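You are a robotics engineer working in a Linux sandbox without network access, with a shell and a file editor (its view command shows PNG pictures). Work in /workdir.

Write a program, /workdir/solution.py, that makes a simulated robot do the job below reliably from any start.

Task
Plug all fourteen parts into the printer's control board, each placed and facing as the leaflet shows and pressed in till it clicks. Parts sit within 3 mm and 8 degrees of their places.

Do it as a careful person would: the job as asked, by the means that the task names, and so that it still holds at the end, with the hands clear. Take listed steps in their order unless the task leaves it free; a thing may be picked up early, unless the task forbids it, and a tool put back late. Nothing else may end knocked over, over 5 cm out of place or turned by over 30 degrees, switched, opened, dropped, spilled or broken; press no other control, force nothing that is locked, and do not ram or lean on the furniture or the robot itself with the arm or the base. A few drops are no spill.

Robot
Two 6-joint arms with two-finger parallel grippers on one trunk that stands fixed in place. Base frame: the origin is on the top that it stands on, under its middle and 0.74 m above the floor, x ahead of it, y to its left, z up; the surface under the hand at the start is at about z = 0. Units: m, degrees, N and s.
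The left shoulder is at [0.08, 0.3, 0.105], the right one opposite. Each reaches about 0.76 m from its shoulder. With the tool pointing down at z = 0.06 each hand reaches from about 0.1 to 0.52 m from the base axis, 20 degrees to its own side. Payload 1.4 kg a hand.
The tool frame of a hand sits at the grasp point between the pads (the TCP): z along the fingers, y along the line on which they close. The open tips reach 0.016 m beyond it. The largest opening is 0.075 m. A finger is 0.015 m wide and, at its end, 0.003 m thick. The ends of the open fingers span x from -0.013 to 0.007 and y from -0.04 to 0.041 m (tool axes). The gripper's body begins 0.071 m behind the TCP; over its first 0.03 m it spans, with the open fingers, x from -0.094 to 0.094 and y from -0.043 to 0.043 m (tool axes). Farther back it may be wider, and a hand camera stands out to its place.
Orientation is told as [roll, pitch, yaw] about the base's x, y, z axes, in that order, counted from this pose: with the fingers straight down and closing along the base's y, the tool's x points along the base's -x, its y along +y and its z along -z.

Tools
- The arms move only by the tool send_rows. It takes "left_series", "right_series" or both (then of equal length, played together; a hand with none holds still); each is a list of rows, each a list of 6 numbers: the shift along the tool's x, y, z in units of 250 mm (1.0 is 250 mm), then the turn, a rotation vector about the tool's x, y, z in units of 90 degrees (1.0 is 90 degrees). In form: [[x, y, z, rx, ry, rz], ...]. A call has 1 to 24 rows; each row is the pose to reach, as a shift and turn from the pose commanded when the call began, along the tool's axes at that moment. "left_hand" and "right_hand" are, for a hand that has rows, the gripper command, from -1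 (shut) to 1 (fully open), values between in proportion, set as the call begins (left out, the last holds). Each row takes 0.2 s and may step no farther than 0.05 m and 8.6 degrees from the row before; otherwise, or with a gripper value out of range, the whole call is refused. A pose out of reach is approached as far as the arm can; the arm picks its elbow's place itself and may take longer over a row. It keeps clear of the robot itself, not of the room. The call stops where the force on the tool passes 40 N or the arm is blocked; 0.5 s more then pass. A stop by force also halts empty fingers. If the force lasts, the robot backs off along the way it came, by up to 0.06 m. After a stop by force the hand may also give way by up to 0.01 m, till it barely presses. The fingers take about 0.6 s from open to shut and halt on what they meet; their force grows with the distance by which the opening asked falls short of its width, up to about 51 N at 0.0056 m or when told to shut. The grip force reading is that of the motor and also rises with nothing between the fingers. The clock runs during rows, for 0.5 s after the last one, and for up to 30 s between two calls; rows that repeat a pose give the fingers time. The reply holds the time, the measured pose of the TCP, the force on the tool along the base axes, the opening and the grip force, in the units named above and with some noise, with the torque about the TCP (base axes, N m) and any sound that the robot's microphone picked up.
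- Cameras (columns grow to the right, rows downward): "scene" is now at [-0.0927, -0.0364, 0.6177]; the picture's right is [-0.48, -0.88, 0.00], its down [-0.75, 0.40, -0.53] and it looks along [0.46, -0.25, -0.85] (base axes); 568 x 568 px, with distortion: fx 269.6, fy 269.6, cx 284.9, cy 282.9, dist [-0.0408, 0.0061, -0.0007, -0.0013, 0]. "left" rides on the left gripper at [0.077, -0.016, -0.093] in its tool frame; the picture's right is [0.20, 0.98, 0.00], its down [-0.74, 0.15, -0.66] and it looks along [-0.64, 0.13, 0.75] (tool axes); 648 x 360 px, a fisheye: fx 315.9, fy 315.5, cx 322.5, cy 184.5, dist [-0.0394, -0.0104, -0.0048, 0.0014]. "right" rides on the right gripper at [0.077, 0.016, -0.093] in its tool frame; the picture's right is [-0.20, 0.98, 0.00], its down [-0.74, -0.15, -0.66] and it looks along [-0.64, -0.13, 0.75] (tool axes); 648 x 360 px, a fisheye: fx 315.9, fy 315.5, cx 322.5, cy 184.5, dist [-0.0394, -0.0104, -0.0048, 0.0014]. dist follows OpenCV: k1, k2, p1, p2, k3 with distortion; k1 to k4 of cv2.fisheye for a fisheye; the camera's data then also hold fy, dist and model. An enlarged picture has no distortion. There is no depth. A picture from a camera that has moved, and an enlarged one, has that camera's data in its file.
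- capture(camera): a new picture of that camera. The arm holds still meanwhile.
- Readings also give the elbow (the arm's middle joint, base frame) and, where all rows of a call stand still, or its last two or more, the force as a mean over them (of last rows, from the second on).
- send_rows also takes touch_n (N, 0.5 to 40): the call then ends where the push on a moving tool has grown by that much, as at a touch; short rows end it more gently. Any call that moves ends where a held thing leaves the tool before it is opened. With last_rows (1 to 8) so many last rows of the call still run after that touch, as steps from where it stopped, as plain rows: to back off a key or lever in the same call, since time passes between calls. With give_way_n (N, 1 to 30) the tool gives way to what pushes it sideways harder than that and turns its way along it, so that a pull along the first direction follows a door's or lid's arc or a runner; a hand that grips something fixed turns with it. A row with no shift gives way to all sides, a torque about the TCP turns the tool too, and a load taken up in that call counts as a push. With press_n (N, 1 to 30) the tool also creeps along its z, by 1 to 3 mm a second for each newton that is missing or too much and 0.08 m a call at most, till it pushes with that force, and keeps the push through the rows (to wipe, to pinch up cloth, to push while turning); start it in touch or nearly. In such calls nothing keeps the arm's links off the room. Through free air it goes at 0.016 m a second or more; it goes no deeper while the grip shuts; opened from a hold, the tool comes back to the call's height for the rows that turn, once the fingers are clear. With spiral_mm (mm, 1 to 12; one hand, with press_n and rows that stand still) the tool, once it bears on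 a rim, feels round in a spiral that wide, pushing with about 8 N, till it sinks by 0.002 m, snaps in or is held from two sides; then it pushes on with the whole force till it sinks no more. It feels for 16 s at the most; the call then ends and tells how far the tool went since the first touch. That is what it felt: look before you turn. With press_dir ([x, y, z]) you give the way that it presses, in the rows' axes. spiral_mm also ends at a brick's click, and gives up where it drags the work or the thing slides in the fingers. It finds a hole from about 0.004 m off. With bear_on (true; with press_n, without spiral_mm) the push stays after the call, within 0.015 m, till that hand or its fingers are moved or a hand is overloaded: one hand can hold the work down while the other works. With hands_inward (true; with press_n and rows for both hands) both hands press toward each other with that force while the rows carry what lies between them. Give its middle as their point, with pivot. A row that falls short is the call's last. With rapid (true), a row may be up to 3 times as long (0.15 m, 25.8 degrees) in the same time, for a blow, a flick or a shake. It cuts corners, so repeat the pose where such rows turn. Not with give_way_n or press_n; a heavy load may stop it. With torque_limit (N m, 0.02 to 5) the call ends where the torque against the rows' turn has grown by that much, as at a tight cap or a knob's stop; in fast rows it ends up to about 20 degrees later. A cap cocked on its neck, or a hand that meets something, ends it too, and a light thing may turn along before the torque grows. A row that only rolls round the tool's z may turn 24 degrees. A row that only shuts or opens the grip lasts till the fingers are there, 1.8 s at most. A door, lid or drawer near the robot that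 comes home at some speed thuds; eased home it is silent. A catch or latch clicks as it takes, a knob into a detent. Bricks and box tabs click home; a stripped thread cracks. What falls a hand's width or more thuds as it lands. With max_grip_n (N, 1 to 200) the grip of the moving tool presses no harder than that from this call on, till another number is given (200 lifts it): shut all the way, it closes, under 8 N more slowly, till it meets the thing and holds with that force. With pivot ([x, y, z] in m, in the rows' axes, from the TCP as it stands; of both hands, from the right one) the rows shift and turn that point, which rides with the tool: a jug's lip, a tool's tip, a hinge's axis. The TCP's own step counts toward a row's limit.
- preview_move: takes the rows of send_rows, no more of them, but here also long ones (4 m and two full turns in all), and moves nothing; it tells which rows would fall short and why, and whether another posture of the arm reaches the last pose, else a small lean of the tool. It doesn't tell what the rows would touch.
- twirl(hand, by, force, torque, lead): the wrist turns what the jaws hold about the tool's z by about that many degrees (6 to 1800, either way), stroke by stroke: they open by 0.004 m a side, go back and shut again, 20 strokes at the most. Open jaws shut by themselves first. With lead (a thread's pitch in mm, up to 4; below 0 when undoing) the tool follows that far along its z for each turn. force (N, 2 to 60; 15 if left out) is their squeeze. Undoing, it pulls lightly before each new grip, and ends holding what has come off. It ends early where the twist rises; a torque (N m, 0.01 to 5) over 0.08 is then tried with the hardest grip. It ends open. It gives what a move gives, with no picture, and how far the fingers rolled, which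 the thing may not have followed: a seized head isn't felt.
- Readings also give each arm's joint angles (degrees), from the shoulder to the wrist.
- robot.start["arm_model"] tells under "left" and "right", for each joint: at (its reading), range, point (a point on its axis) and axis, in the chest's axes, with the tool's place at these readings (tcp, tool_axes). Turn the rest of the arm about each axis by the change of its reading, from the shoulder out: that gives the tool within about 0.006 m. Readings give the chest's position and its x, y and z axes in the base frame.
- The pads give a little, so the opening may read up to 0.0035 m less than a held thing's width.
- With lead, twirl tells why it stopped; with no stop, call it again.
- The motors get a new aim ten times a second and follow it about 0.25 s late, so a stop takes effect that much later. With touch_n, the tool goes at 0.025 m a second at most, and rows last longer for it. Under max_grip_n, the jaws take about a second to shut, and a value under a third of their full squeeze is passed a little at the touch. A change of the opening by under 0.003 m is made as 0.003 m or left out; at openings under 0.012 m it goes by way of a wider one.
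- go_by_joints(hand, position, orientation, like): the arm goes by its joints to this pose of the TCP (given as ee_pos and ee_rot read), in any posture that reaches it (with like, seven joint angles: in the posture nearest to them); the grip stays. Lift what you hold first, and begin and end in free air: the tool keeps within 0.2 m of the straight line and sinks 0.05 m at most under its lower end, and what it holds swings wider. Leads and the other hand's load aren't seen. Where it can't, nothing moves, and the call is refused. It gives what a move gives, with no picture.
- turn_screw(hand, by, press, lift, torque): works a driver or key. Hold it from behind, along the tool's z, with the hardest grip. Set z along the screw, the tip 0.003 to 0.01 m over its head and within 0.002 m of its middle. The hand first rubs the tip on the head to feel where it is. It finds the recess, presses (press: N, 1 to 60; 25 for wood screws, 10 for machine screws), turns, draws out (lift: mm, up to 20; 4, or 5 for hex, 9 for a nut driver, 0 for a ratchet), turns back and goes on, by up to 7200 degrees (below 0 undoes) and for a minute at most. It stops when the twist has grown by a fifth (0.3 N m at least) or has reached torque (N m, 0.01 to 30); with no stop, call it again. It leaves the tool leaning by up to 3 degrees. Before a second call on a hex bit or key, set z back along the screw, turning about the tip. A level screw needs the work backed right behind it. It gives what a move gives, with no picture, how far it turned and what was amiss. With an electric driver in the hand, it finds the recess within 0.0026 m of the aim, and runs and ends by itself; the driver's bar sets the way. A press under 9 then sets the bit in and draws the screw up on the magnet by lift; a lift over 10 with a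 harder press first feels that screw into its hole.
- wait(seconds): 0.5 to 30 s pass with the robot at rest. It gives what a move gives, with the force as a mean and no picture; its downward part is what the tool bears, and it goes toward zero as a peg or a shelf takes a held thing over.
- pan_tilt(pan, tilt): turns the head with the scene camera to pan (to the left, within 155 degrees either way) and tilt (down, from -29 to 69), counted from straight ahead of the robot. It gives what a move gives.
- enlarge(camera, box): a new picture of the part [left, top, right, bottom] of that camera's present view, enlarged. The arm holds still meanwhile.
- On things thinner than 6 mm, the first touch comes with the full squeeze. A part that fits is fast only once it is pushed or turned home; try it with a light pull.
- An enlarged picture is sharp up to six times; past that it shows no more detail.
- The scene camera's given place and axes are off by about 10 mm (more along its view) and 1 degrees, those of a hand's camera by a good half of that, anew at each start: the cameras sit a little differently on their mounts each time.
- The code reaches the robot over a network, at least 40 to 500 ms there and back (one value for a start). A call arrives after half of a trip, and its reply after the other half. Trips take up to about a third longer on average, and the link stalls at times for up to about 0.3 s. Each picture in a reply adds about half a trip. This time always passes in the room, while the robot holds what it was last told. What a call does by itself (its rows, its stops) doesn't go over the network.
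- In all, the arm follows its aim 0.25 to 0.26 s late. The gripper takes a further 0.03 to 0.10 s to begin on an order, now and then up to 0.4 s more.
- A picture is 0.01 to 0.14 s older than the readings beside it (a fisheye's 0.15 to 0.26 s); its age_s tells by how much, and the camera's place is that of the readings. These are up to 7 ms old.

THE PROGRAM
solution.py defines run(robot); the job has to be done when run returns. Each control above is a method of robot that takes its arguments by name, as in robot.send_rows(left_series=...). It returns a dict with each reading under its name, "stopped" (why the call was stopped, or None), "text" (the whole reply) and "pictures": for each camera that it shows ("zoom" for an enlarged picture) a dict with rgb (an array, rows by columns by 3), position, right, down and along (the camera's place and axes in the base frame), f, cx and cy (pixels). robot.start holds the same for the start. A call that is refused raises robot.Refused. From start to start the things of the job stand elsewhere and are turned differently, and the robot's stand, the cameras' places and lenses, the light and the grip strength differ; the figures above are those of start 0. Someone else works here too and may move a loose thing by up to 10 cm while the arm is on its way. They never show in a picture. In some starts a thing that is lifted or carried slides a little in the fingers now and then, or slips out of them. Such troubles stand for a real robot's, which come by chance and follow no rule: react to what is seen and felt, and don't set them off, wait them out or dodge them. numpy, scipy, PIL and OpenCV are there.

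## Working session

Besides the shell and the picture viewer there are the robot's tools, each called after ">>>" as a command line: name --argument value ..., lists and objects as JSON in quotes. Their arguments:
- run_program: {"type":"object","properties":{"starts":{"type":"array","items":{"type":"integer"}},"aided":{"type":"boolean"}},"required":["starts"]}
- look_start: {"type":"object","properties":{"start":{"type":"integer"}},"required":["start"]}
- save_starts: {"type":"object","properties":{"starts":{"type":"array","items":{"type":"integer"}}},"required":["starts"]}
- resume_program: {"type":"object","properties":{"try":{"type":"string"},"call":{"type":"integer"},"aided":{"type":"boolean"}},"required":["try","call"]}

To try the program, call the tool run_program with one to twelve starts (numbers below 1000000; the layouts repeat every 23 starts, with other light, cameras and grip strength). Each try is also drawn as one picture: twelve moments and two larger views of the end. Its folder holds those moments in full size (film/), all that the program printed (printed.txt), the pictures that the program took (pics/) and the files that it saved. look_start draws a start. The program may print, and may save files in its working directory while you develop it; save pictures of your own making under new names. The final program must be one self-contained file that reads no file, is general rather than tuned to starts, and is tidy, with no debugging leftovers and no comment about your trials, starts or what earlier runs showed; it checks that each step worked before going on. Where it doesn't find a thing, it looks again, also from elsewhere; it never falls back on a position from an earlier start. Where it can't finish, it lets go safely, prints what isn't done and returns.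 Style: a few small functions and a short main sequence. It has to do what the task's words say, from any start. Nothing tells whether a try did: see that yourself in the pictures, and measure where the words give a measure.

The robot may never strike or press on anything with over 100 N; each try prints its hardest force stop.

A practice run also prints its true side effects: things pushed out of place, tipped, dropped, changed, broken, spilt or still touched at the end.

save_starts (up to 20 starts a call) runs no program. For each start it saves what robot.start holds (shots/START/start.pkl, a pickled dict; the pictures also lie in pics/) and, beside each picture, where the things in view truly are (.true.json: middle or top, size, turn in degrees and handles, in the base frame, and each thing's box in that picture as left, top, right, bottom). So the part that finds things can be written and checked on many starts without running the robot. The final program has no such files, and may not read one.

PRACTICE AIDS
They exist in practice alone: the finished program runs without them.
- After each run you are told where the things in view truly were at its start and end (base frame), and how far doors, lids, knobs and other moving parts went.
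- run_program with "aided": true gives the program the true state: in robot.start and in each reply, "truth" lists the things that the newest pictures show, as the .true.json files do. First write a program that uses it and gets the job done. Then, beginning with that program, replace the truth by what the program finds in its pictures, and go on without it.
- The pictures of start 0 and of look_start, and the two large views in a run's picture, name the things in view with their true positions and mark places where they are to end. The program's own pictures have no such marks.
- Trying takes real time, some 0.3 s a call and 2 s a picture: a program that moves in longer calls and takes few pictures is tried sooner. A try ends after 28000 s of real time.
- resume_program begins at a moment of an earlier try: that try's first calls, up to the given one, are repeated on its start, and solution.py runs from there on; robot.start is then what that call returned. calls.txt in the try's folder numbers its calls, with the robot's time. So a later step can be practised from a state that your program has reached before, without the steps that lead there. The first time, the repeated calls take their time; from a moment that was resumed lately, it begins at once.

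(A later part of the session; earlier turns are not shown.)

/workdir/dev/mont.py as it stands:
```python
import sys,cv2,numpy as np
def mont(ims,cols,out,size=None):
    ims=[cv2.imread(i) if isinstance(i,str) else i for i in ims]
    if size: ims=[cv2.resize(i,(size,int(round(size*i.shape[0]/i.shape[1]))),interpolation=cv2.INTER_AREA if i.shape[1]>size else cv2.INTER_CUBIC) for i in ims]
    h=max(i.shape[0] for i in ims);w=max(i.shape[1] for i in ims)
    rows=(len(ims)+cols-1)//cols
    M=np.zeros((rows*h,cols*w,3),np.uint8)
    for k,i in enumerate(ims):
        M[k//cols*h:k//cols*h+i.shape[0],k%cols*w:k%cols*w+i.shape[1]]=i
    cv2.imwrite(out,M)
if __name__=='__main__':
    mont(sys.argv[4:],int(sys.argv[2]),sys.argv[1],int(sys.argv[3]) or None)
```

```bash
cd /workdir; cat runs/015_start0/printed.txt | head -130 | cut -c1-230
```

```text
[25 72s] calibrated right 11 rms [0.36, 0.33, 0.46, 0.09, 0.3, 0.1] origin [ 251.9 -351.8    0. ] mount [ 1.8  1.9 -0.7 -0.3 -0.3 -0.2]
[32 85s] gather 16s heat[119,102] boar[-41,-241] step[-23,141] term[-122,263] term[-125,215] step[12,293] blue[-78,317] step[1,181] yell[91,-113] step[107,320] red[118,145] wire[4,-164] step[168,-32]
[38 120s] look stepper driver odds [796, 795, 791, 557] per 1.8 at [-24.  142.4  15.2] moved [-0.8  1.4  0. ] up [1.0, 0.0, -0.0] turned 2 above -0.3
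[38 120s] plan 1s right LAY y lean 5 5 pad [-0.7 -0.  15.1] width 20.4 open 34.4 to [-55.4 286.   15.4] q [30.  2. 37. 56. -0. -5.]
[42 139s]    fingers 0 -> 19.2 miss [ 0.2 -0.3  0.2] shift [-0.   0.3  0.1] F [0.1, -0.4, -0.5]
[47 156s]    fingers 26 -> 26.1 miss [-0.4 -1.2  1. ] shift [0.6 0.6 0.1] F [-0.8, 2.6, 0.1]
[52 169s] look stepper driver odds [1052, 1050, 1049, 1048] per 2.2 at [-45.2 279.5  17.1] moved [-0.2 -0.5  1.6] up [1.0, -0.02, -0.01] turned 1 above 1.5
[52 169s] plan 0s right UP y lean 41 40 pad [ 0.4 -0.   8.4] width 20.4 open 34.4 to [-63.  259.5   9.2] q [  41.   12.   27.   65.   39. -112.]
[56 186s]    fingers 0 -> 19.2 miss [-0.8 -0.9  0.4] shift [-0.2  0.2 -0. ] F [-0.4, -0.6, -0.2]
[62 206s]    fingers 26 -> 26.1 miss [-1.7 -0.6  4.1] shift [-0.3 -0.6  0.7] F [-0.6, -0.3, 0.8]
[69 223s] look stepper driver odds [747, 746, 746, 746] per 1.9 at [-64.9 259.5  21.2] moved [ 0.1 -0.5  0.2] up [0.0, -0.01, 1.0] turned 10 above 1.1
[69 223s] plan 0s right PLUG x lean 0 0 pad [ 0. -3. 14.] width 14.9 open 28.9 to [42.  76.  23.5] q [ 61.   7.  28.  55.   0. -15.]
[73 240s]    fingers 0 -> 13.8 miss [1.2 0.3 0.9] shift [-0.1  0.1 -0. ] F [1.0, 1.6, 0.0]
[77 249s]    in hand [0.4 0.3 0.1 0.6 0.5 0.1] odds -61 per -0.2 match 0.45 board [ 0.4  1.4 -0.   0.  -0.2 -0. ] 0.45
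[80 264s]    settled in 2 [ 0.4  0.4 -0.6]
[83 270s]    press 8 False miss [-0.6 -0.   1.4] -> [-0.6 -0.7  1.1] open 13.8
[84 273s]    text: ['heard: snap']
[85 274s]    press 16 False miss [-0.6 -0.7  1.1] -> [-0.1 -1.  -0. ] open 13.8
[87 278s]    press 24 False miss [-0.1 -1.  -0. ] -> [-0.2 -0.7 -0.3] open 13.8
[89 282s]    press 31 False miss [-0.2 -0.7 -0.3] -> [-0.3 -0.6 -0.6] open 13.8
[90 283s]    fingers 21 -> 20.7 miss [-0.6 -0.   1.4] shift [ 0.1 -0.2  0.1] F [0.7, -0.4, 0.0]
[95 295s] look stepper driver odds [718, 716, 715, 714] per 1.8 at [42.7 76.5 35.4] moved [ 0.7  0.5 -0.1] up [-0.01, -0.03, 1.0] turned 2 above -0.7
[99 309s] look heater relay odds [1942, 1940, 1940, 1940] per 2.5 at [119.1 103.9  16.4] moved [0.4 1.5 0.4] up [-1.0, 0.01, 0.07] turned 4 above -0.4
[99 309s] plan 2s right UP y lean 41 40 pad [-2.8  0.   9.3] width 23.0 open 37.0 to [-45.3 278.7   8.5] q [ 36.  24.  25.  51. -40. -72.]
[104 330s]    fingers 0 -> 21.6 miss [ 2.2  0.3 14.3] shift [4.  1.5 0.9] F [2.7, 3.5, 7.3]
[109 348s]    fingers 29 -> 28.5 miss [-0.2  1.1  3.3] shift [1.4 1.5 0.8] F [1.5, 1.4, 2.3]
[115 365s] look heater relay odds [1843, 1843, 1842, 1530] per 2.7 at [-41.5 291.1  24. ] moved [ 3.5 11.1  0.6] up [0.0, 0.0, 1.0] turned 5 above 0.9
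[115 365s] plan 1s right PLUG x lean 0 0 pad [ 0.  3. 15.] width 15.5 open 29.5 to [ 42.  -81.   23.5] q [50. 10. 25. 55.  1. 68.]
[119 382s]    fingers 0 -> 15.0 miss [-0.3  0.5  0.5] shift [-0.  -0.1  0.1] F [0.7, -0.4, 0.0]
[123 392s]    in hand [-0.1 -0.1 -0.4 -0.1  0.  -0.3] odds -17 per -0.0 match 0.38 board [ 0.7  0.5  0.2 -0.1 -0.3  0.1] 0.49
[126 406s]    settled in 2 [-0.6 -0.1 -0.4]
[129 412s]    press 8 False miss [-0.6 -0.7  5.5] -> [-0.4 -0.7  4.8] open 15.0
[131 416s]    press 16 False miss [-0.4 -0.7  4.8] -> [-0.6 -0.5  3.2] open 15.0
[132 419s]    text: ['heard: snap']
[133 420s]    press 24 False miss [-0.6 -0.5  3.2] -> [-0.9 -1.  -0.2] open 15.0
[135 424s]    press 31 False miss [-0.9 -1.  -0.2] -> [-0.4 -0.2 -0.3] open 15.0
[136 426s]    fingers 22 -> 21.0 miss [-0.6 -0.7  5.5] shift [0.1 0.3 0.1] F [-0.5, -0.5, -0.5]
[141 438s] look heater relay odds [1659, 1651, 1650, 1649] per 2.7 at [ 42.7 -81.1  38.9] moved [ 0.7 -0.1  0.4] up [-0.01, 0.02, 1.0] turned 2 above -0.1
[145 451s] look red fuse odds [604, 604, 604, 604] per 2.1 at [118.8 146.3  11.4] moved [0.6 1.7 0.6] up [0.0, -1.0, 0.03] turned 4 above 0.9
[145 451s] plan 1s right LAY x lean 6 5 pad [ 0.  -4.2 12.1] width 19.2 open 33.2 to [-53.2 284.7  10.8] q [17. 20. 13. 50. -0.  5.]
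[149 465s]    fingers 0 -> 17.7 miss [ 0.6 -0.3  0.9] shift [0.  0.2 0.1] F [-2.1, -1.2, 0.1]
[154 481s]    fingers 25 -> 24.9 miss [-1.8 -2.2  1.9] shift [ 2.3  2.7 -0. ] F [-0.3, 0.2, 1.3]
[159 493s] look red fuse odds [558, 550, 549, 549] per 1.9 at [-48.1 279.5  12. ] moved [-3.1 -0.5  1.3] up [0.08, 1.0, 0.06] turned 6 above 0.8
[159 493s] plan 0s right UP x lean 32 30 pad [ 0.   4.9 12.9] width 19.2 open 33.2 to [ 13.5 260.   11.7] q [  45.    5.   33.   57.   32. -105.]
[163 509s]    fingers 0 -> 17.7 miss [-0.8 -1.6 -0.2] shift [-0.4 -0.5  0.1] F [-0.9, -1.9, -0.2]
[168 526s]    fingers 25 -> 24.6 miss [ 0.4 -0.9  5.3] shift [1.4 3.7 0.6] F [-0.9, -0.6, 2.2]
[174 540s] look red fuse odds [519, 519, 519, 465] per 2.1 at [ 24.6 268.5  17.6] moved [ 7.1  8.5 -2.6] up [0.04, 0.78, -0.62] turned 103 above 1.7
[174 540s] plan 0s right LAY x lean 28 10 pad [ 0.   6.4 11.4] width 19.2 open 32.4 to [-53.2 284.7  10.8] q [28. 38. -3. 77. 20. 39.]
[180 562s]    fingers 0 -> 0.0 miss [0.7 0.1 2.3] shift [-0.1 -0.1  0.2] F [1.1, 0.7, 0.7]
[180 562s] HITCH the grip is wrong
[181 563s]    fingers 13 -> 12.9 miss [0.7 0.1 2.3] shift [ 0.  -0.  -0.1] F [0.4, 0.8, 0.9]
[187 579s] look board fan odds [-1542, -1562, -1692, -1887] per -2.6 at [ -21.  -242.    22.6] moved [20.5 -0.6 -0.7] up [-0.7, -0.54, 0.46] turned 95 above -11.5
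[187 579s] HITCH the part isn't there
[193 597s] look terminal block odds [1066, 884] per 2.2 at [-121.   265.2    8.8] moved [ 0.6  2.2 -4.4] up [-0.01, 1.0, 0.07] turned 171 above 1.2
[193 597s] plan 2s right LAY x lean 4 0 pad [0.  4.9 9.4] width 22.0 open 36.0 to [-53.1 284.7  15.2] q [ 77.  -2.  39.  50.   3. -46.]
[198 618s]    fingers 0 -> 21.0 miss [ 0.1 -1.2 -1. ] shift [-0.3  0.1  0. ] F [0.1, -1.1, -0.9]
[204 637s]    fingers 28 -> 27.9 miss [-2.  -1.6  2.2] shift [ 2.5  2.3 -0.2] F [1.0, 2.1, 1.4]
[209 649s] look terminal block odds [1294, 1138] per 2.7 at [-46.7 279.   15.6] moved [-1.7 -1.   0.5] up [0.03, 1.0, -0.01] turned 2 above 0.3
[209 649s] plan 0s right UP x lean 35 40 pad [ 0.   0.7 13.6] width 22.0 open 36.0 to [-42.6 259.4   9.6] q [  42.   10.   28.   63.   34. -110.]
[213 666s]    fingers 0 -> 21.6 miss [-0.3 -1.  -0.1] shift [-0.2  0.4  0.3] F [-0.1, -0.3, -0.2]
[219 685s]    fingers 28 -> 28.2 miss [-1.6 -0.8  3. ] shift [-0.1 -0.2  0.2] F [-3.0, -1.3, -0.5]
[225 700s] look terminal block odds [623, 565] per 1.4 at [-42.9 258.6  18.1] moved [ 2.1 -1.4 -0.6] up [0.04, -0.02, 1.0] turned 179 above 0.2
[225 700s] plan 1s right PLUG y lean 3 0 pad [-3.  -0.1 15.4] width 14.2 open 28.1 to [-47.   72.   23.5] q [ 57.   6.  28.  53.   0. -15.]
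[230 717s]    fingers 0 -> 12.9 miss [-1.  -1.2 -0.8] shift [-0.  -0.   0.1] F [-2.0, -1.7, 0.2]
[234 729s]    in hand [-0.3  0.4 -0.1  0.1  0.9  0.1] odds -66 per -0.2 match 0.18 board [ 0.7  0.7  0.  -0.1  0.   0.1] 0.41
[239 754s]    settled in 4 [-0.5 -0.5 -0.5]
[242 760s]    press 8 False miss [-1.5 -0.   6.4] -> [-1.7 -0.1  6.1] open 12.9
[245 767s]    in hand [ 0.5 -0.1 -0.  -0.1  0.5  0.2] odds -85 per -0.2 match 0.22 board [ 1.2  0.   0.1 -0.  -0.  -0.1] 0.42
[247 775s]    settled in 1 [0.5 0.1 0.7]
[250 782s]    press 8 False miss [-0.  -0.2  0.6] -> [-0.3  0.4  0.4] open 12.9
[251 785s]    text: ['heard: snap']
[252 786s]    press 16 False miss [-0.3  0.4  0.4] -> [-0.1  0.1 -0.6] open 12.9
[254 790s]    press 24 False miss [-0.1  0.1 -0.6] -> [-0.4 -0.3 -0.9] open 12.9
[256 794s]    press 31 False miss [-0.4 -0.3 -0.9] -> [-0.5  0.1 -0.9] open 12.9
[257 796s]    fingers 20 -> 19.8 miss [-0.  -0.2  0.6] shift [ 0.1 -0.2 -0. ] F [-0.3, 0.1, -1.2]
[262 808s] look terminal block odds [551, 544] per 1.2 at [-45.6  71.9  34.4] moved [ 1.4 -0.1  1.5] up [-0.01, -0.22, 0.98] turned 179 above -4.4
[267 823s] look wireless card odds [523, 521, 521, 422] per 1.5 at [  10.  -169.    27.5] moved [ 6.1 -5.4 -6.6] up [0.01, 0.01, 1.0] turned 6 above 0.5
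[267 823s] plan 2s right PLUG y lean 1 0 pad [-3.  -0.1 15. ] width 3.8 open 17.8 to [-47.  -22.   23.5] q [-52.  15.  17.  56.  -1.  40.]
[271 839s]    fingers 0 -> 5.1 miss [-0.5  0.7  0.7] shift [ 1.2 -0.1  0.2] F [-2.0, 3.3, -0.2]
[274 846s]    in hand [ 0.3 -0.4  0.1 -0.7 -0.  -0.4] odds -29 per -0.2 match 0.21 board [ 1.1  0.   0.1 -0.  -0.  -0.1] 0.42
[274 846s] HITCH the part has shifted in the fingers
[275 848s]    fingers 13 -> 13.2 miss [0.8 0.2 1.9] shift [ 0.9 -0.4 -0.1] F [0.3, -0.4, 0.5]
[280 860s] look firmware stick odds [1082, 1082, 1076, 792] per 2.4 at [ -44.5 -170.4   30.4] moved [ 0.5 -0.4 -0.5] up [0.02, 0.01, 1.0] turned 3 above -0.6
[280 860s] plan 3s right PLUG x lean 1 0 pad [ 0. -3. 18.] width 18.0 open 32.0 to [-47.  -72.   23.5] q [-49.   7.  26.  55.  -1. -45.]
[284 877s]    fingers 0 -> 17.1 miss [-0.7  1.   0.6] shift [-0.  -0.7  0.1] F [-1.1, 1.8, -0.8]
[287 883s]    in hand [-0.2  0.1  0.2  0.8 -1.3 -0.5] odds -45 per -0.1 match 0.41 board [ 0.2 -0.2  0.  -0.1 -0.  -0.1] 0.35
[289 892s]    settled in 1 [ 0.5 -0.3  0.6]
[292 899s]    press 8 False miss [-1.3 -0.1  8.4] -> [-1.3  0.1  8.3] open 17.1
[295 905s]    in hand [-0.2  0.2  0.2  0.6 -1.3 -0.4] odds -45 per -0.1 match 0.43 board [ 0.4  0.   0.1 -0.1 -0.1  0. ] 0.35
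[299 925s]    settled in 3 [-0.3 -0.  -0.5]
[302 931s]    press 8 False miss [-1.8  0.4  8.3] -> [-1.5  0.9  8.4] open 17.1
[305 938s]    in hand [-0.2  0.2  0.1  0.5 -1.3 -0.2] odds -43 per -0.1 match 0.43 board [ 0.4 -0.3 -0.2 -0.1 -0.   0. ] 0.34
[310 963s]    settled in 4 [ 0.2  0.  -0.6]
[313 970s]    press 8 False miss [0.6 0.1 5.2] -> [ 0.4 -0.3  4.1] open 17.1
[315 974s]    press 16 False miss [ 0.4 -0.3  4.1] -> [0.1 0.  2.5] open 17.1
[316 976s]    text: ['heard: snap']
[317 978s]    press 24 False miss [0.1 0.  2.5] -> [-0.1  0.  -1. ] open 17.1
[319 982s]    press 31 False miss [-0.1  0.  -1. ] -> [-0.   0.3 -1. ] open 17.1
[320 983s]    fingers 24 -> 24.0 miss [0.6 0.1 5.2] shift [0.1 0.1 0.1] F [-0.5, 1.3, -2.0]
[326 997s] look firmware stick odds [670, 543, 323, 282] per 1.6 at [-46.1 -71.5  47.5] moved [0.9 0.5 3. ] up [-0.01, 0.06, 1.0] turned 9 above -6.9
[327 1002s] real 989 s
```

```bash
cd /workdir && cat runs/015_start2/printed.txt | head -110 | cut -c1-230; ls runs/015_start2 | head -100 | tr '\n' ' '
```

```text
[26 73s] calibrated right 11 rms [0.27, 0.51, 0.28, 0.1, 0.23, 0.08] origin [ 313.1 -296.5    0. ] mount [-5.1  2.2 -7.6 -0.2 -0.4  0.1]
[33 86s] gather 17s heat[146,99] boar[-90,-283] firm[-35,-183] term[-109,182] term[-159,139] step[158,162] step[-13,270] step[127,254] yell[-5,152] step[42,141] red[165,204] blue[-42,347] step[80,161] wire[4,-165]
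[39 125s] look stepper driver odds [912, 911, 910, 906] per 1.9 at [157.6 163.1  15.5] moved [-0.3  1.   0.1] up [1.0, -0.01, 0.02] turned 3 above -0.1
[39 125s] plan 1s right UP y lean 39 40 pad [ 0.4 -0.   8.4] width 20.4 open 34.4 to [-46.1 181.8   9.2] q [ 32.  40. -15.  65. -40.  86.]
[45 148s]    fingers 0 -> 19.2 miss [-0.2  0.4  3.7] shift [ 0.2 -0.3  0. ] F [1.2, 0.6, 1.2]
[51 168s]    fingers 26 -> 26.0 miss [1.2 0.5 2.2] shift [-0.3  0.3 -0. ] F [0.7, -0.5, 0.5]
[56 181s] look stepper driver odds [827, 827, 825, 760] per 2.1 at [-44.9 182.7  18.9] moved [ 0.1  2.7 -2.1] up [-0.0, -0.03, 1.0] turned 10 above -1.4
[56 181s] plan 1s right PLUG y lean 2 0 pad [-3.   1.1 19. ] width 13.7 open 27.7 to [42.  76.  23.5] q [ 50.   6.  28.  56.  -1. -73.]
[60 196s]    fingers 0 -> 13.0 miss [-0.   0.7 -0.3] shift [-0.1  0.2  0.1] F [-0.2, -1.0, 0.0]
[64 209s]    in hand [-0.1  0.8 -0.   0.5  0.5  0.6] odds -32 per -0.1 match 0.39 board [ 1.3 -0.3 -0.4  0.  -0.2 -0.1] 0.45
[68 229s]    settled in 3 [-0.1  0.5  0.6]
[71 236s]    press 8 False miss [-0.1  1.   4.8] -> [-0.3  0.7  4.7] open 13.0
[74 242s]    in hand [-0.1  1.   0.   1.   0.6  0.7] odds -31 per -0.1 match 0.41 board [ 1.1  0.3 -0.7 -0.1 -0.2  0.1] 0.45
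[76 251s]    settled in 1 [ 0.  -0.2 -0.6]
[79 257s]    press 8 False miss [0.1 0.6 4.9] -> [-0.2  0.1  5.2] open 13.0
[82 263s]    in hand [-0.2  0.8  0.   0.5  0.7  0.6] odds -31 per -0.1 match 0.40 board [ 1.3  0.3 -0.4 -0.  -0.2  0. ] 0.44
[85 278s]    settled in 2 [ 0.6 -0.2 -0.6]
[88 285s]    press 8 False miss [-1.1 -0.2  4.6] -> [-1.5  0.2  4.8] open 13.0
[90 291s] HITCH the part doesn't go in
[91 292s]    fingers 21 -> 21.1 miss [-0.3  0.3  1.4] shift [ 0.2 -0.3  0. ] F [-2.0, 0.1, 0.6]
[97 309s] look heater relay odds [1984, 1984, 1983, 1983] per 2.6 at [148.2  98.6  15.9] moved [ 1.9 -0.4 -1.9] up [-1.0, 0.01, -0.02] turned 7 above -0.2
[97 309s] plan 2s right UP y lean 36 40 pad [-2.5  0.  13.1] width 23.0 open 37.0 to [-46.9 183.4   9.3] q [ 20.  17.  22.  23. -23.  32.]
[102 330s]    fingers 0 -> 22.1 miss [1.6 1.1 2.2] shift [-0.   0.1  0.1] F [0.8, -0.2, 0.3]
[108 349s]    fingers 29 -> 29.1 miss [-0.1 -0.5  0.9] shift [0.1 0.  0. ] F [-0.5, -0.9, -0.1]
[114 363s] look heater relay odds [1663, 1662, 1662, 1252] per 2.7 at [-47.  182.9  22.3] moved [-2.   2.9 -1.5] up [-0.0, 0.0, 1.0] turned 15 above -0.7
[114 363s] plan 1s right PLUG y lean 0 0 pad [ 3.  0. 15.] width 22.8 open 36.8 to [ 42.  -81.   23.5] q [34.  5. 31. 56. -1. 93.]
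[118 381s]    fingers 0 -> 22.1 miss [-0.3  0.1 -1. ] shift [ 0.2 -0.2  0. ] F [2.0, 1.4, -0.2]
[121 388s]    in hand [-1.6  0.8 -0.5 -0.5  0.7 -0. ] odds -24 per -0.0 match 0.52 board [ 1.5  0.3  0.1 -0.1 -0.1  0.1] 0.43
[126 414s]    settled in 4 [-0.1 -0.3 -0.3]
[129 420s]    press 8 False miss [ 0.3 -1.5  4.4] -> [ 0.1 -1.6  3.9] open 22.1
[131 424s]    press 16 False miss [ 0.1 -1.6  3.9] -> [ 0.1 -1.4  2.5] open 22.1
[132 427s]    text: ['heard: snap']
[133 429s]    press 24 False miss [ 0.1 -1.4  2.5] -> [-0.3 -1.1 -0.8] open 22.1
[135 433s]    press 31 False miss [-0.3 -1.1 -0.8] -> [ 0.1 -1.  -0.9] open 22.1
[136 434s]    fingers 29 -> 29.1 miss [ 0.3 -1.5  4.4] shift [-0.1 -0.5  0.1] F [-0.7, 0.3, -0.1]
[141 447s] look heater relay odds [1677, 1673, 1669, 1565] per 2.6 at [ 43.1 -79.6  39.5] moved [1.1 1.4 1. ] up [-0.01, -0.06, 1.0] turned 3 above -0.2
[146 463s] look red fuse odds [588, 587, 587, 587] per 2.0 at [164.9 204.5  10.7] moved [-0.2  0.7  0.6] up [0.01, 1.0, 0.0] turned 4 above -0.1
[146 463s] plan 1s right LAY x lean 10 10 pad [ 0.   4.4 13.3] width 19.2 open 33.2 to [-71.7 206.7  10.8] q [ 27.  47. -30.  64.  -2.   1.]
[151 482s]    fingers 0 -> 17.7 miss [1.1 0.1 2.4] shift [ 0.1  0.4 -0.3] F [-2.2, -1.0, 0.8]
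[156 499s]    fingers 25 -> 24.7 miss [-0.5 -0.1  0.3] shift [-0.   0.1 -0. ] F [2.2, 0.7, -0.2]
[161 511s] look red fuse odds [658, 658, 658, 658] per 2.3 at [-63.6 198.1  11.4] moved [ 1.4 -1.9  0.7] up [-0.0, 1.0, 0.01] turned 1 above 0.7
[161 511s] plan 1s right LAY x lean 5 5 pad [ 0.   4.2 12.1] width 19.2 open 33.2 to [-71.7 206.7  10.8] q [40.  6. 31. 55. -6. 84.]
[165 527s]    fingers 0 -> 17.7 miss [ 0.3 -0.4 -0.3] shift [-0.1  0.1  0.1] F [-1.5, -0.4, -0.6]
[170 541s]    fingers 25 -> 24.7 miss [-0.1 -0.3  0.7] shift [0.2 0.5 0. ] F [1.0, 0.3, 0.2]
[175 554s] look red fuse odds [636, 636, 636, 635] per 2.2 at [-64.4 201.3  11. ] moved [0.6 1.3 0.2] up [-0.03, 1.0, 0.09] turned 5 above 0.0
[175 554s] plan 0s right UP x lean 30 30 pad [ 0.   4.9 12.9] width 19.2 open 33.2 to [ 13.5 170.   11.7] q [22. 20. 25. 60. 26. 63.]
[179 570s]    fingers 0 -> 17.9 miss [-1.5  0.6  0.3] shift [0.1 0.  0.1] F [0.3, 0.5, -0.4]
[184 586s]    fingers 25 -> 25.0 miss [0.8 1.2 2.2] shift [-0.1  0.2  0.1] F [0.4, 1.0, -0.3]
[190 601s] look red fuse odds [364, 346, 320, 263] per 2.0 at [ 24.  169.1  16.3] moved [ 6.5 -0.9 -4. ] up [0.05, -0.77, -0.64] turned 105 above -1.0
[190 601s] plan 1s right LAY z lean 10 0 pad [-0.  -7.  12.6] width 12.5 open 43.0 to [-71.7 206.7  10.8] q [ 34.  30.  -1.  71.   5. -53.]
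[195 618s]    fingers 0 -> 0.0 miss [4.1 1.  1. ] shift [ 0.1 -0.1 -0. ] F [1.9, 0.1, -0.7]
[195 618s] HITCH the grip is wrong
[196 619s]    fingers 13 -> 13.0 miss [4.1 1.  1. ] shift [0. 0. 0.] F [1.0, 0.3, -0.7]
[203 637s] look board fan odds [-1983, -2028, -2107, -2135] per -1.9 at [-103.6 -277.2   10.1] moved [-13.7   5.9 -18.5] up [-0.23, 0.91, 0.34] turned 72 above -13.7
[203 637s] HITCH the part isn't there
[209 655s] look terminal block odds [942, 814] per 2.3 at [-109.   182.1   12.4] moved [ 0.3 -0.1  1.5] up [-0.58, 0.82, 0.0] turned 178 above 0.9
[209 655s] plan 2s right LAY z lean 15 20 pad [3.6 7.6 9. ] width 18.0 open 32.0 to [-40.3 151.9  15.2] q [ 54.  -6.  42.  51. -15.  70.]
[213 674s]    fingers 0 -> 17.9 miss [-0.   0.3 -1. ] shift [ 0.2 -0.1  0.1] F [0.9, 0.8, -0.1]
[218 689s]    fingers 24 -> 23.9 miss [-0.5 -0.6  1.6] shift [-0.1  0.1  0.1] F [-0.6, 0.5, 0.0]
[223 702s] look terminal block odds [1239, 1081] per 2.5 at [-44.1 159.1  15. ] moved [ 0.9 -0.9 -0.1] up [-0.01, 1.0, -0.04] turned 180 above -0.4
[223 702s] plan 0s right UP x lean 37 40 pad [ 0.  10.8  6. ] width 22.0 open 36.0 to [-66.3 197.8   9.6] q [ 9. 18. 31. 59. 34. 62.]
[228 719s]    fingers 0 -> 0.0 miss [-1.   0.4 16. ] shift [3.7 2.2 0.9] F [-3.0, -1.0, 9.8]
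[228 719s] HITCH the grip is wrong
[229 720s]    fingers 13 -> 12.7 miss [-1.   0.4 16. ] shift [-2.6 -0.7  1. ] F [-3.3, -1.3, 10.4]
[235 736s] look wireless card odds [443, 442, 442, 293] per 1.3 at [  10.5 -170.9   26.9] moved [ 6.5 -5.9 -6.6] up [-0.04, 0.0, 1.0] turned 5 above -0.5
[235 736s] plan 1s right PLUG y lean 2 0 pad [-3.  -0.1 15. ] width 3.8 open 17.8 to [-47.  -22.   23.5] q [-39.  19.  13.  61.   0.  48.]
[239 752s]    fingers 0 -> 4.9 miss [ 0.  -1.   0.4] shift [-0.1  0.4  0.1] F [-1.9, 1.4, 0.1]
[242 760s]    in hand [-0.   0.1  0.1 -0.3 -0.7 -0.7] odds -30 per -0.2 match 0.30 board [ 1.6  0.3 -0.1 -0.2  0.   0.1] 0.47
[245 774s]    settled in 2 [ 0.1  0.6 -0.2]
[248 781s]    press 8 False miss [-0.4 -1.1  4.2] -> [-0.6 -0.9  2. ] open 4.9
[249 784s]    text: ['heard: snap']
[250 785s]    press 16 False miss [-0.6 -0.9  2. ] -> [-0.8 -0.9 -0.5] open 4.9
[252 789s]    press 24 False miss [-0.8 -0.9 -0.5] -> [-0.7 -1.1 -0.7] open 4.9
[254 793s]    press 31 False miss [-0.7 -1.1 -0.7] -> [-0.9 -0.9 -0.7] open 4.9
[255 794s]    fingers 13 -> 13.0 miss [-0.4 -1.1  4.2] shift [-0.   0.1  0.1] F [-4.2, 0.1, -1.5]
[261 809s] look wireless card odds [336, 336, 310, 170] per 1.0 at [-46.6 -20.9  38.4] moved [ 0.4  1.1 -2.1] up [-0.01, -0.03, 1.0] turned 2 above -9.0
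[266 823s] look firmware stick odds [1060, 1052, 962, 713] per 2.5 at [ -43.1 -170.1   30. ] moved [-8.3 12.5  4.3] up [0.02, 0.05, 1.0] turned 80 above -1.1
[266 823s] plan 4s right PLUG x lean 3 0 pad [ 0. -3. 18.] width 18.0 open 32.0 to [-47.  -72.   23.5] q [-33.   8.  26.  55.  -1. -35.]
[270 840s]    fingers 0 -> 16.9 miss [ 0.6 -0.9  0.4] shift [ 0.3 -0.2  0.1] F [1.3, -0.9, -0.9]
[273 847s]    in hand [-0.1  0.7  0.3  0.7 -1.2  0.2] odds -19 per -0.0 match 0.31 board [ 1.2  0.6  0.5 -0.1  0.   0.1] 0.37
[277 867s]    settled in 3 [ 0.   0.3 -1. ]
[280 873s]    press 8 False miss [-0.5 -0.1  7.3] -> [-0.5 -0.3  7.1] open 16.9
[282 877s]    press 16 False miss [-0.5 -0.3  7.1] -> [-0.6 -0.4  7.2] open 16.9
[284 882s]    press 24 False miss [-0.6 -0.4  7.2] -> [-0.5 -0.1  7. ] open 16.9
[286 886s]    press 31 False miss [-0.5 -0.1  7. ] -> [-0.7 -0.6  7. ] open 16.9
[287 887s]    fingers 24 -> 23.9 miss [-0.5 -0.1  7.3] shift [ 1.2 -0.1 -1.4] F [-2.1, 1.0, 1.3]
[292 900s] look firmware stick odds [-689, -704, -714, -748] per -2.2 at [-43.4 -59.9  59.9] moved [ 3.6 12.1 15.4] up [0.45, -0.35, -0.82] turned 147 above 4.8
[292 900s] HITCH the part isn't there
[293 905s] real 823 s
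calls.txt film film.png log.pkl pics printed.txt solution.py v0031_survey.jpg v0032_survey.jpg v0033_survey.jpg v0036_look.jpg v0039_look.jpg v0054_look.jpg v0056_look.jpg v0064_hand.jpg v0074_hand.jpg v0082_hand.jpg v0094_look.jpg v0097_look.jpg v0111_look.jpg v0114_look.jpg v0121_hand.jpg v0139_look.jpg v0141_look.jpg v0143_look.jpg v0146_look.jpg v0159_look.jpg v0161_look.jpg v0173_look.jpg v0175_look.jpg v0187_look.jpg v0190_look.jpg v0200_look.jpg v0203_look.jpg v0206_look.jpg v0209_look.jpg v0221_look.jpg v0223_look.jpg v0233_look.jpg v0235_look.jpg v0242_hand.jpg v0258_look.jpg v0261_look.jpg v0263_look.jpg v0266_look.jpg v0273_hand.jpg v0290_look.jpg v0292_look.jpg 
```

```bash
cd /workdir && python3 dev/mont.py /tmp/m1.png 3 560 runs/015_start0/v*_hand.jpg && python3 dev/mont.py /tmp/m2.png 3 560 runs/015_start2/v*_hand.jpg; ls runs/015_start0/v*_hand.jpg
```

```text
runs/015_start0/v0077_hand.jpg
runs/015_start0/v0123_hand.jpg
runs/015_start0/v0234_hand.jpg
runs/015_start0/v0245_hand.jpg
runs/015_start0/v0274_hand.jpg
runs/015_start0/v0287_hand.jpg
runs/015_start0/v0295_hand.jpg
runs/015_start0/v0305_hand.jpg
```

View /tmp/m1.png

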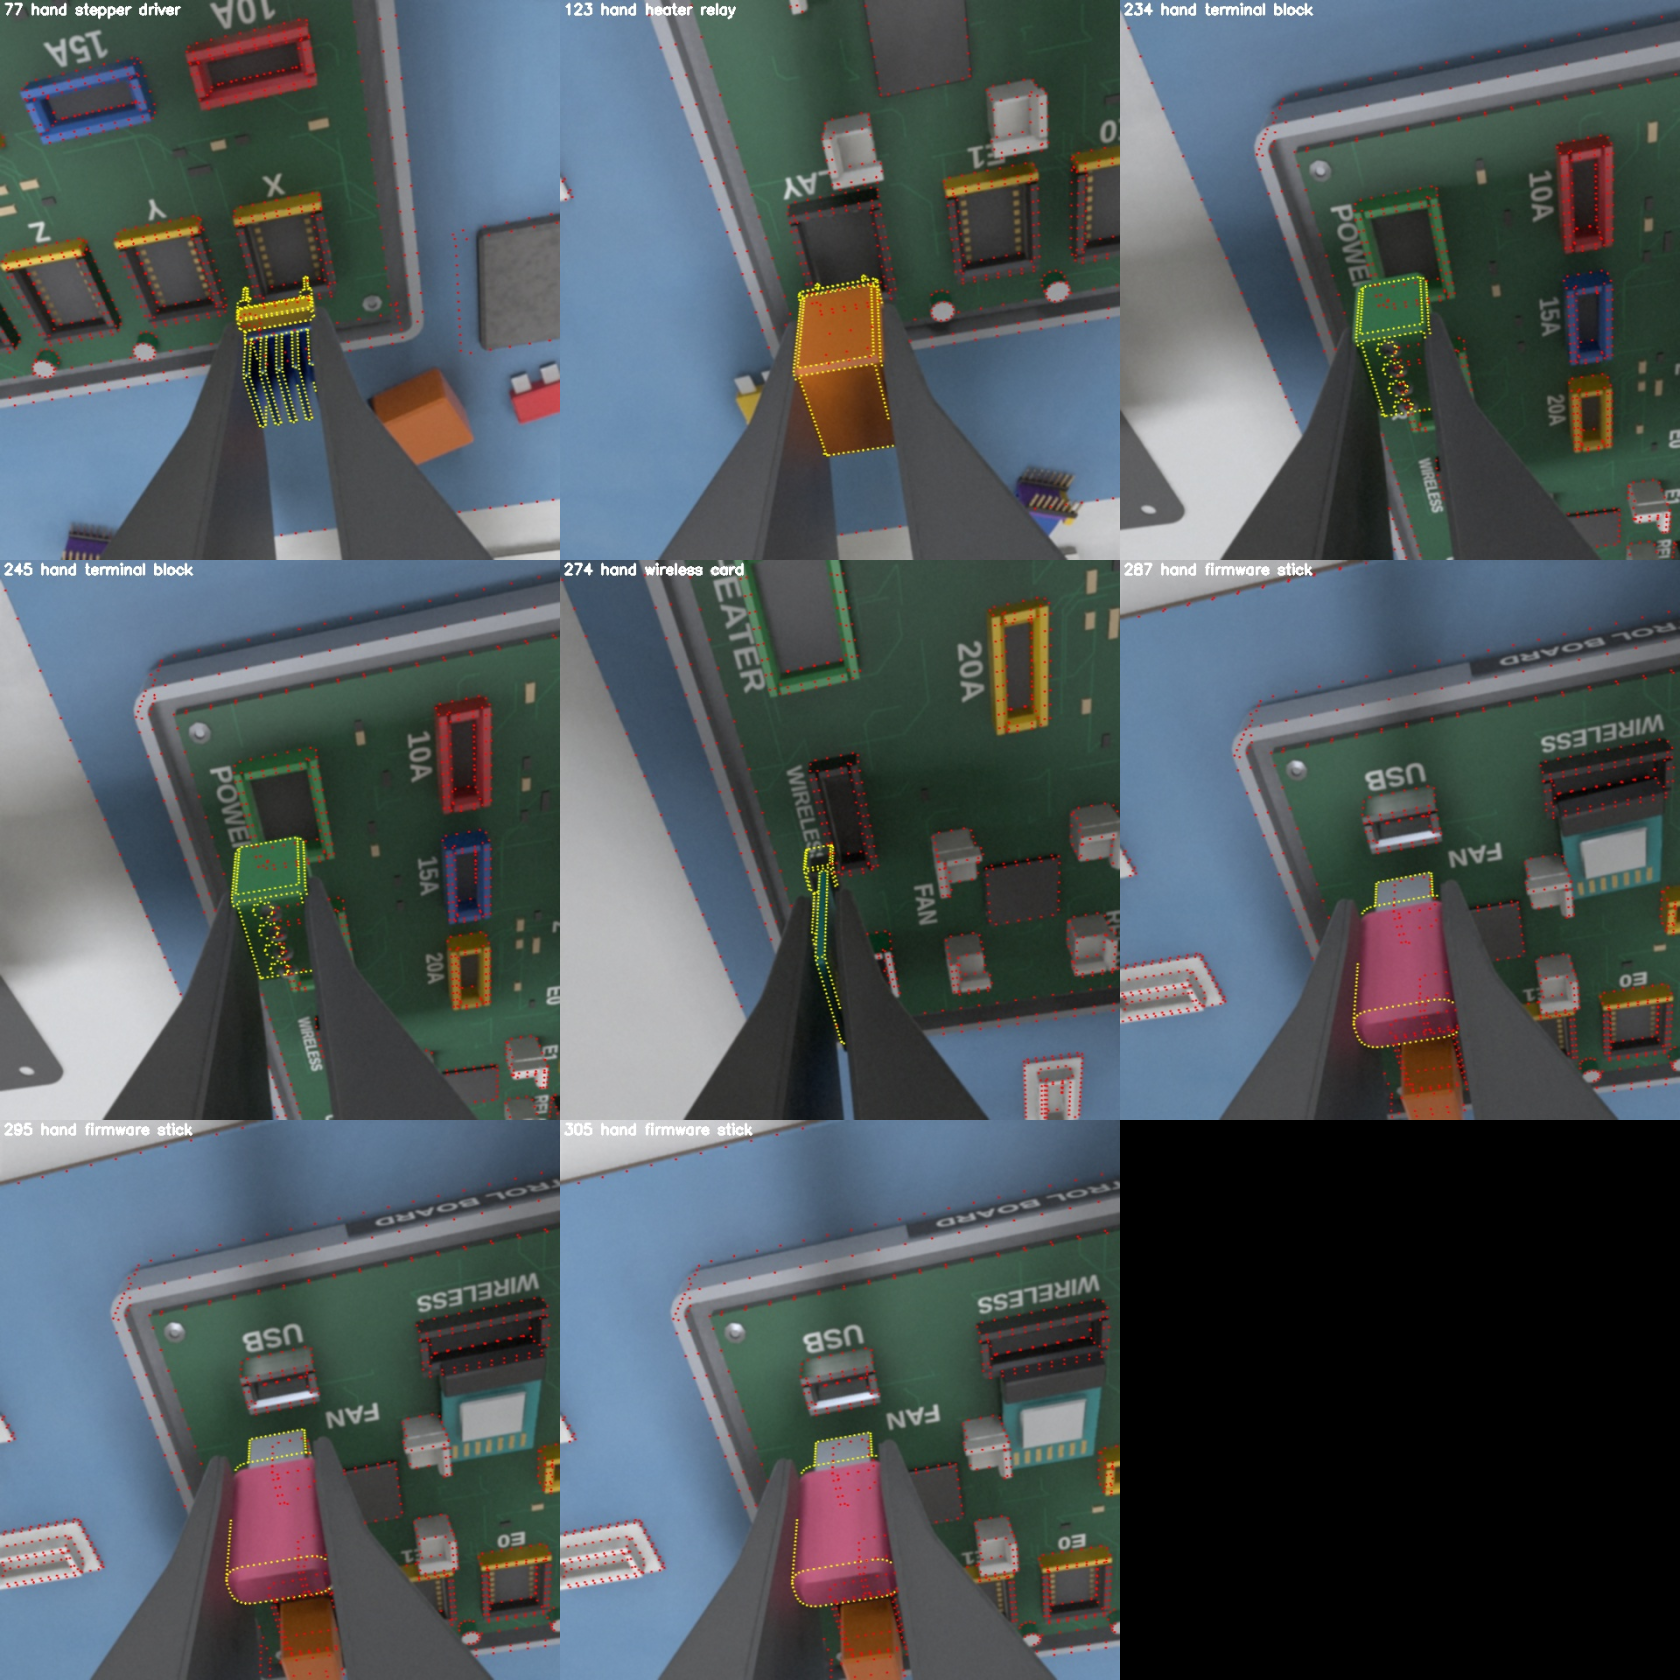

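View /tmp/m2.png

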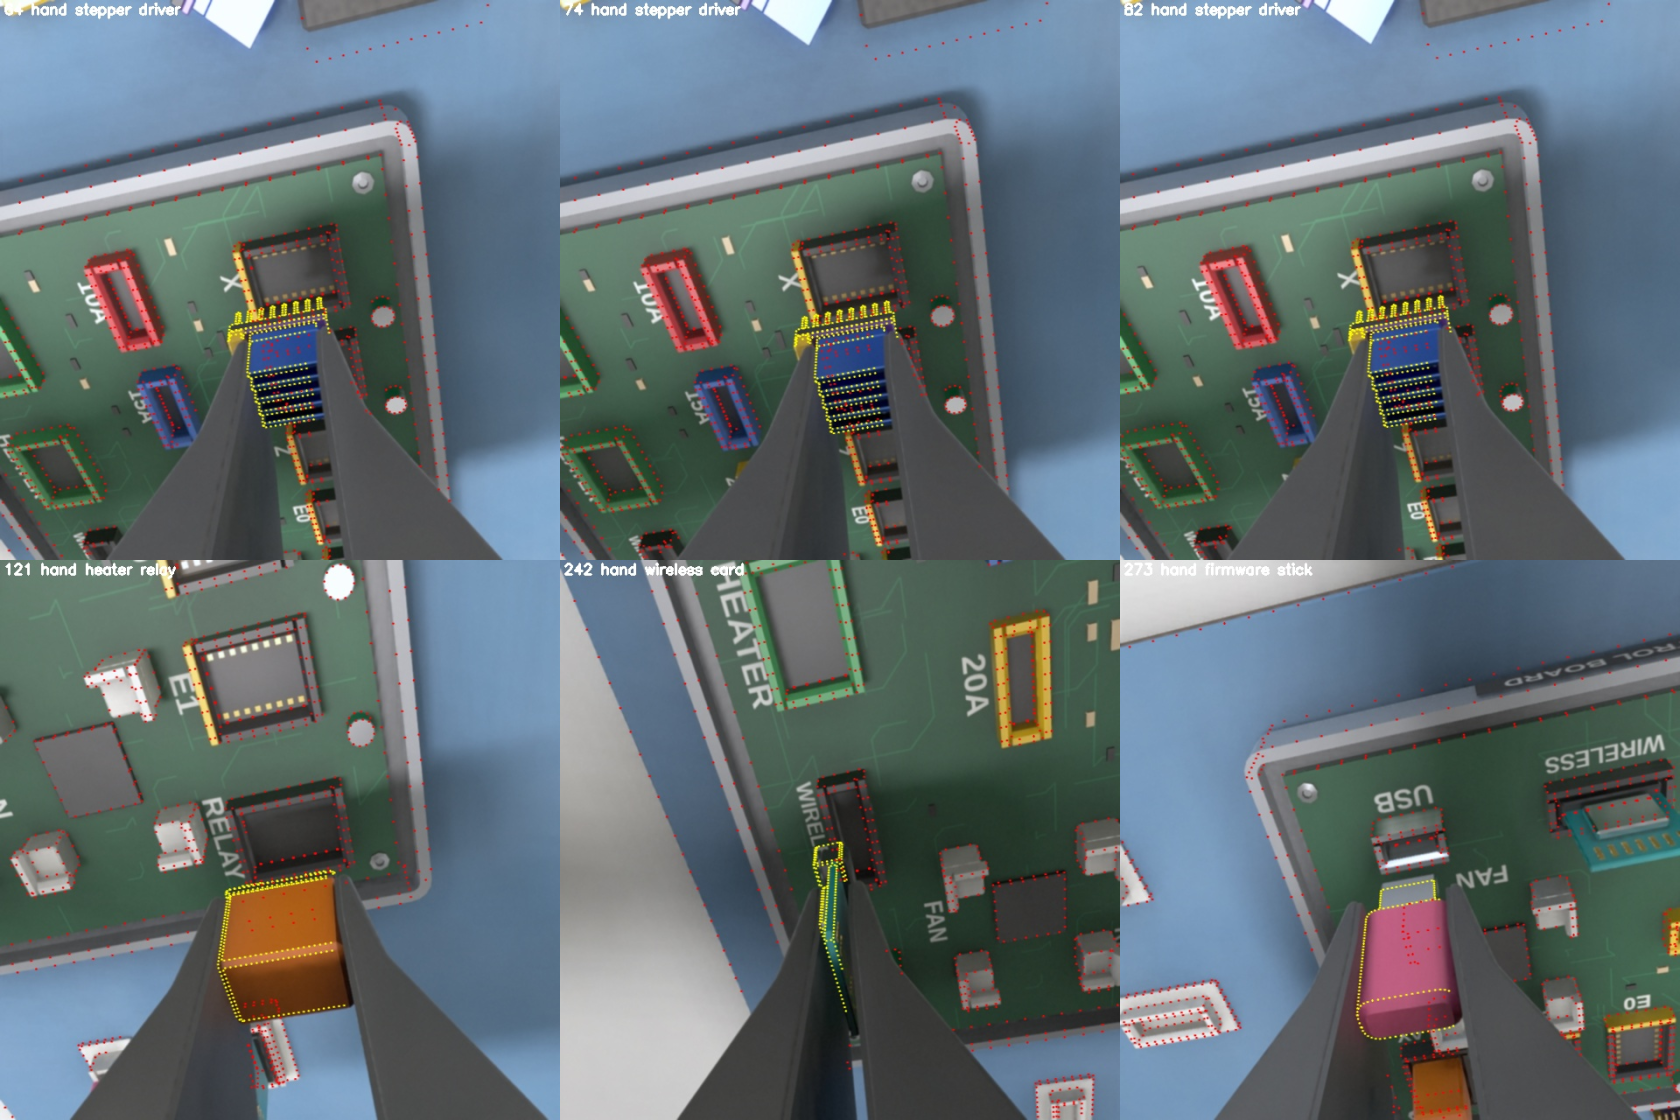

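```bash
cd /workdir && python3 dev/mont.py /tmp/m1.png 3 568 runs/015_start0/v*_survey.jpg runs/015_start2/v*_survey.jpg && python3 dev/mont.py /tmp/m2.png 6 300 $(ls runs/015_start0/v*_look.jpg | tail -n +15); ls runs/015_start0/pics | head -30
```

```text
000_left.json
000_left.png
000_right.json
000_right.png
000_scene.json
000_scene.png
001_scene.json
001_scene.png
004_right.json
004_right.png
007_right.json
007_right.png
010_right.json
010_right.png
014_right.json
014_right.png
017_right.json
017_right.png
020_right.json
020_right.png
023_right.json
023_right.png
028_right.json
028_right.png
031_right.json
031_right.png
034_right.json
034_right.png
037_right.json
037_right.png
```

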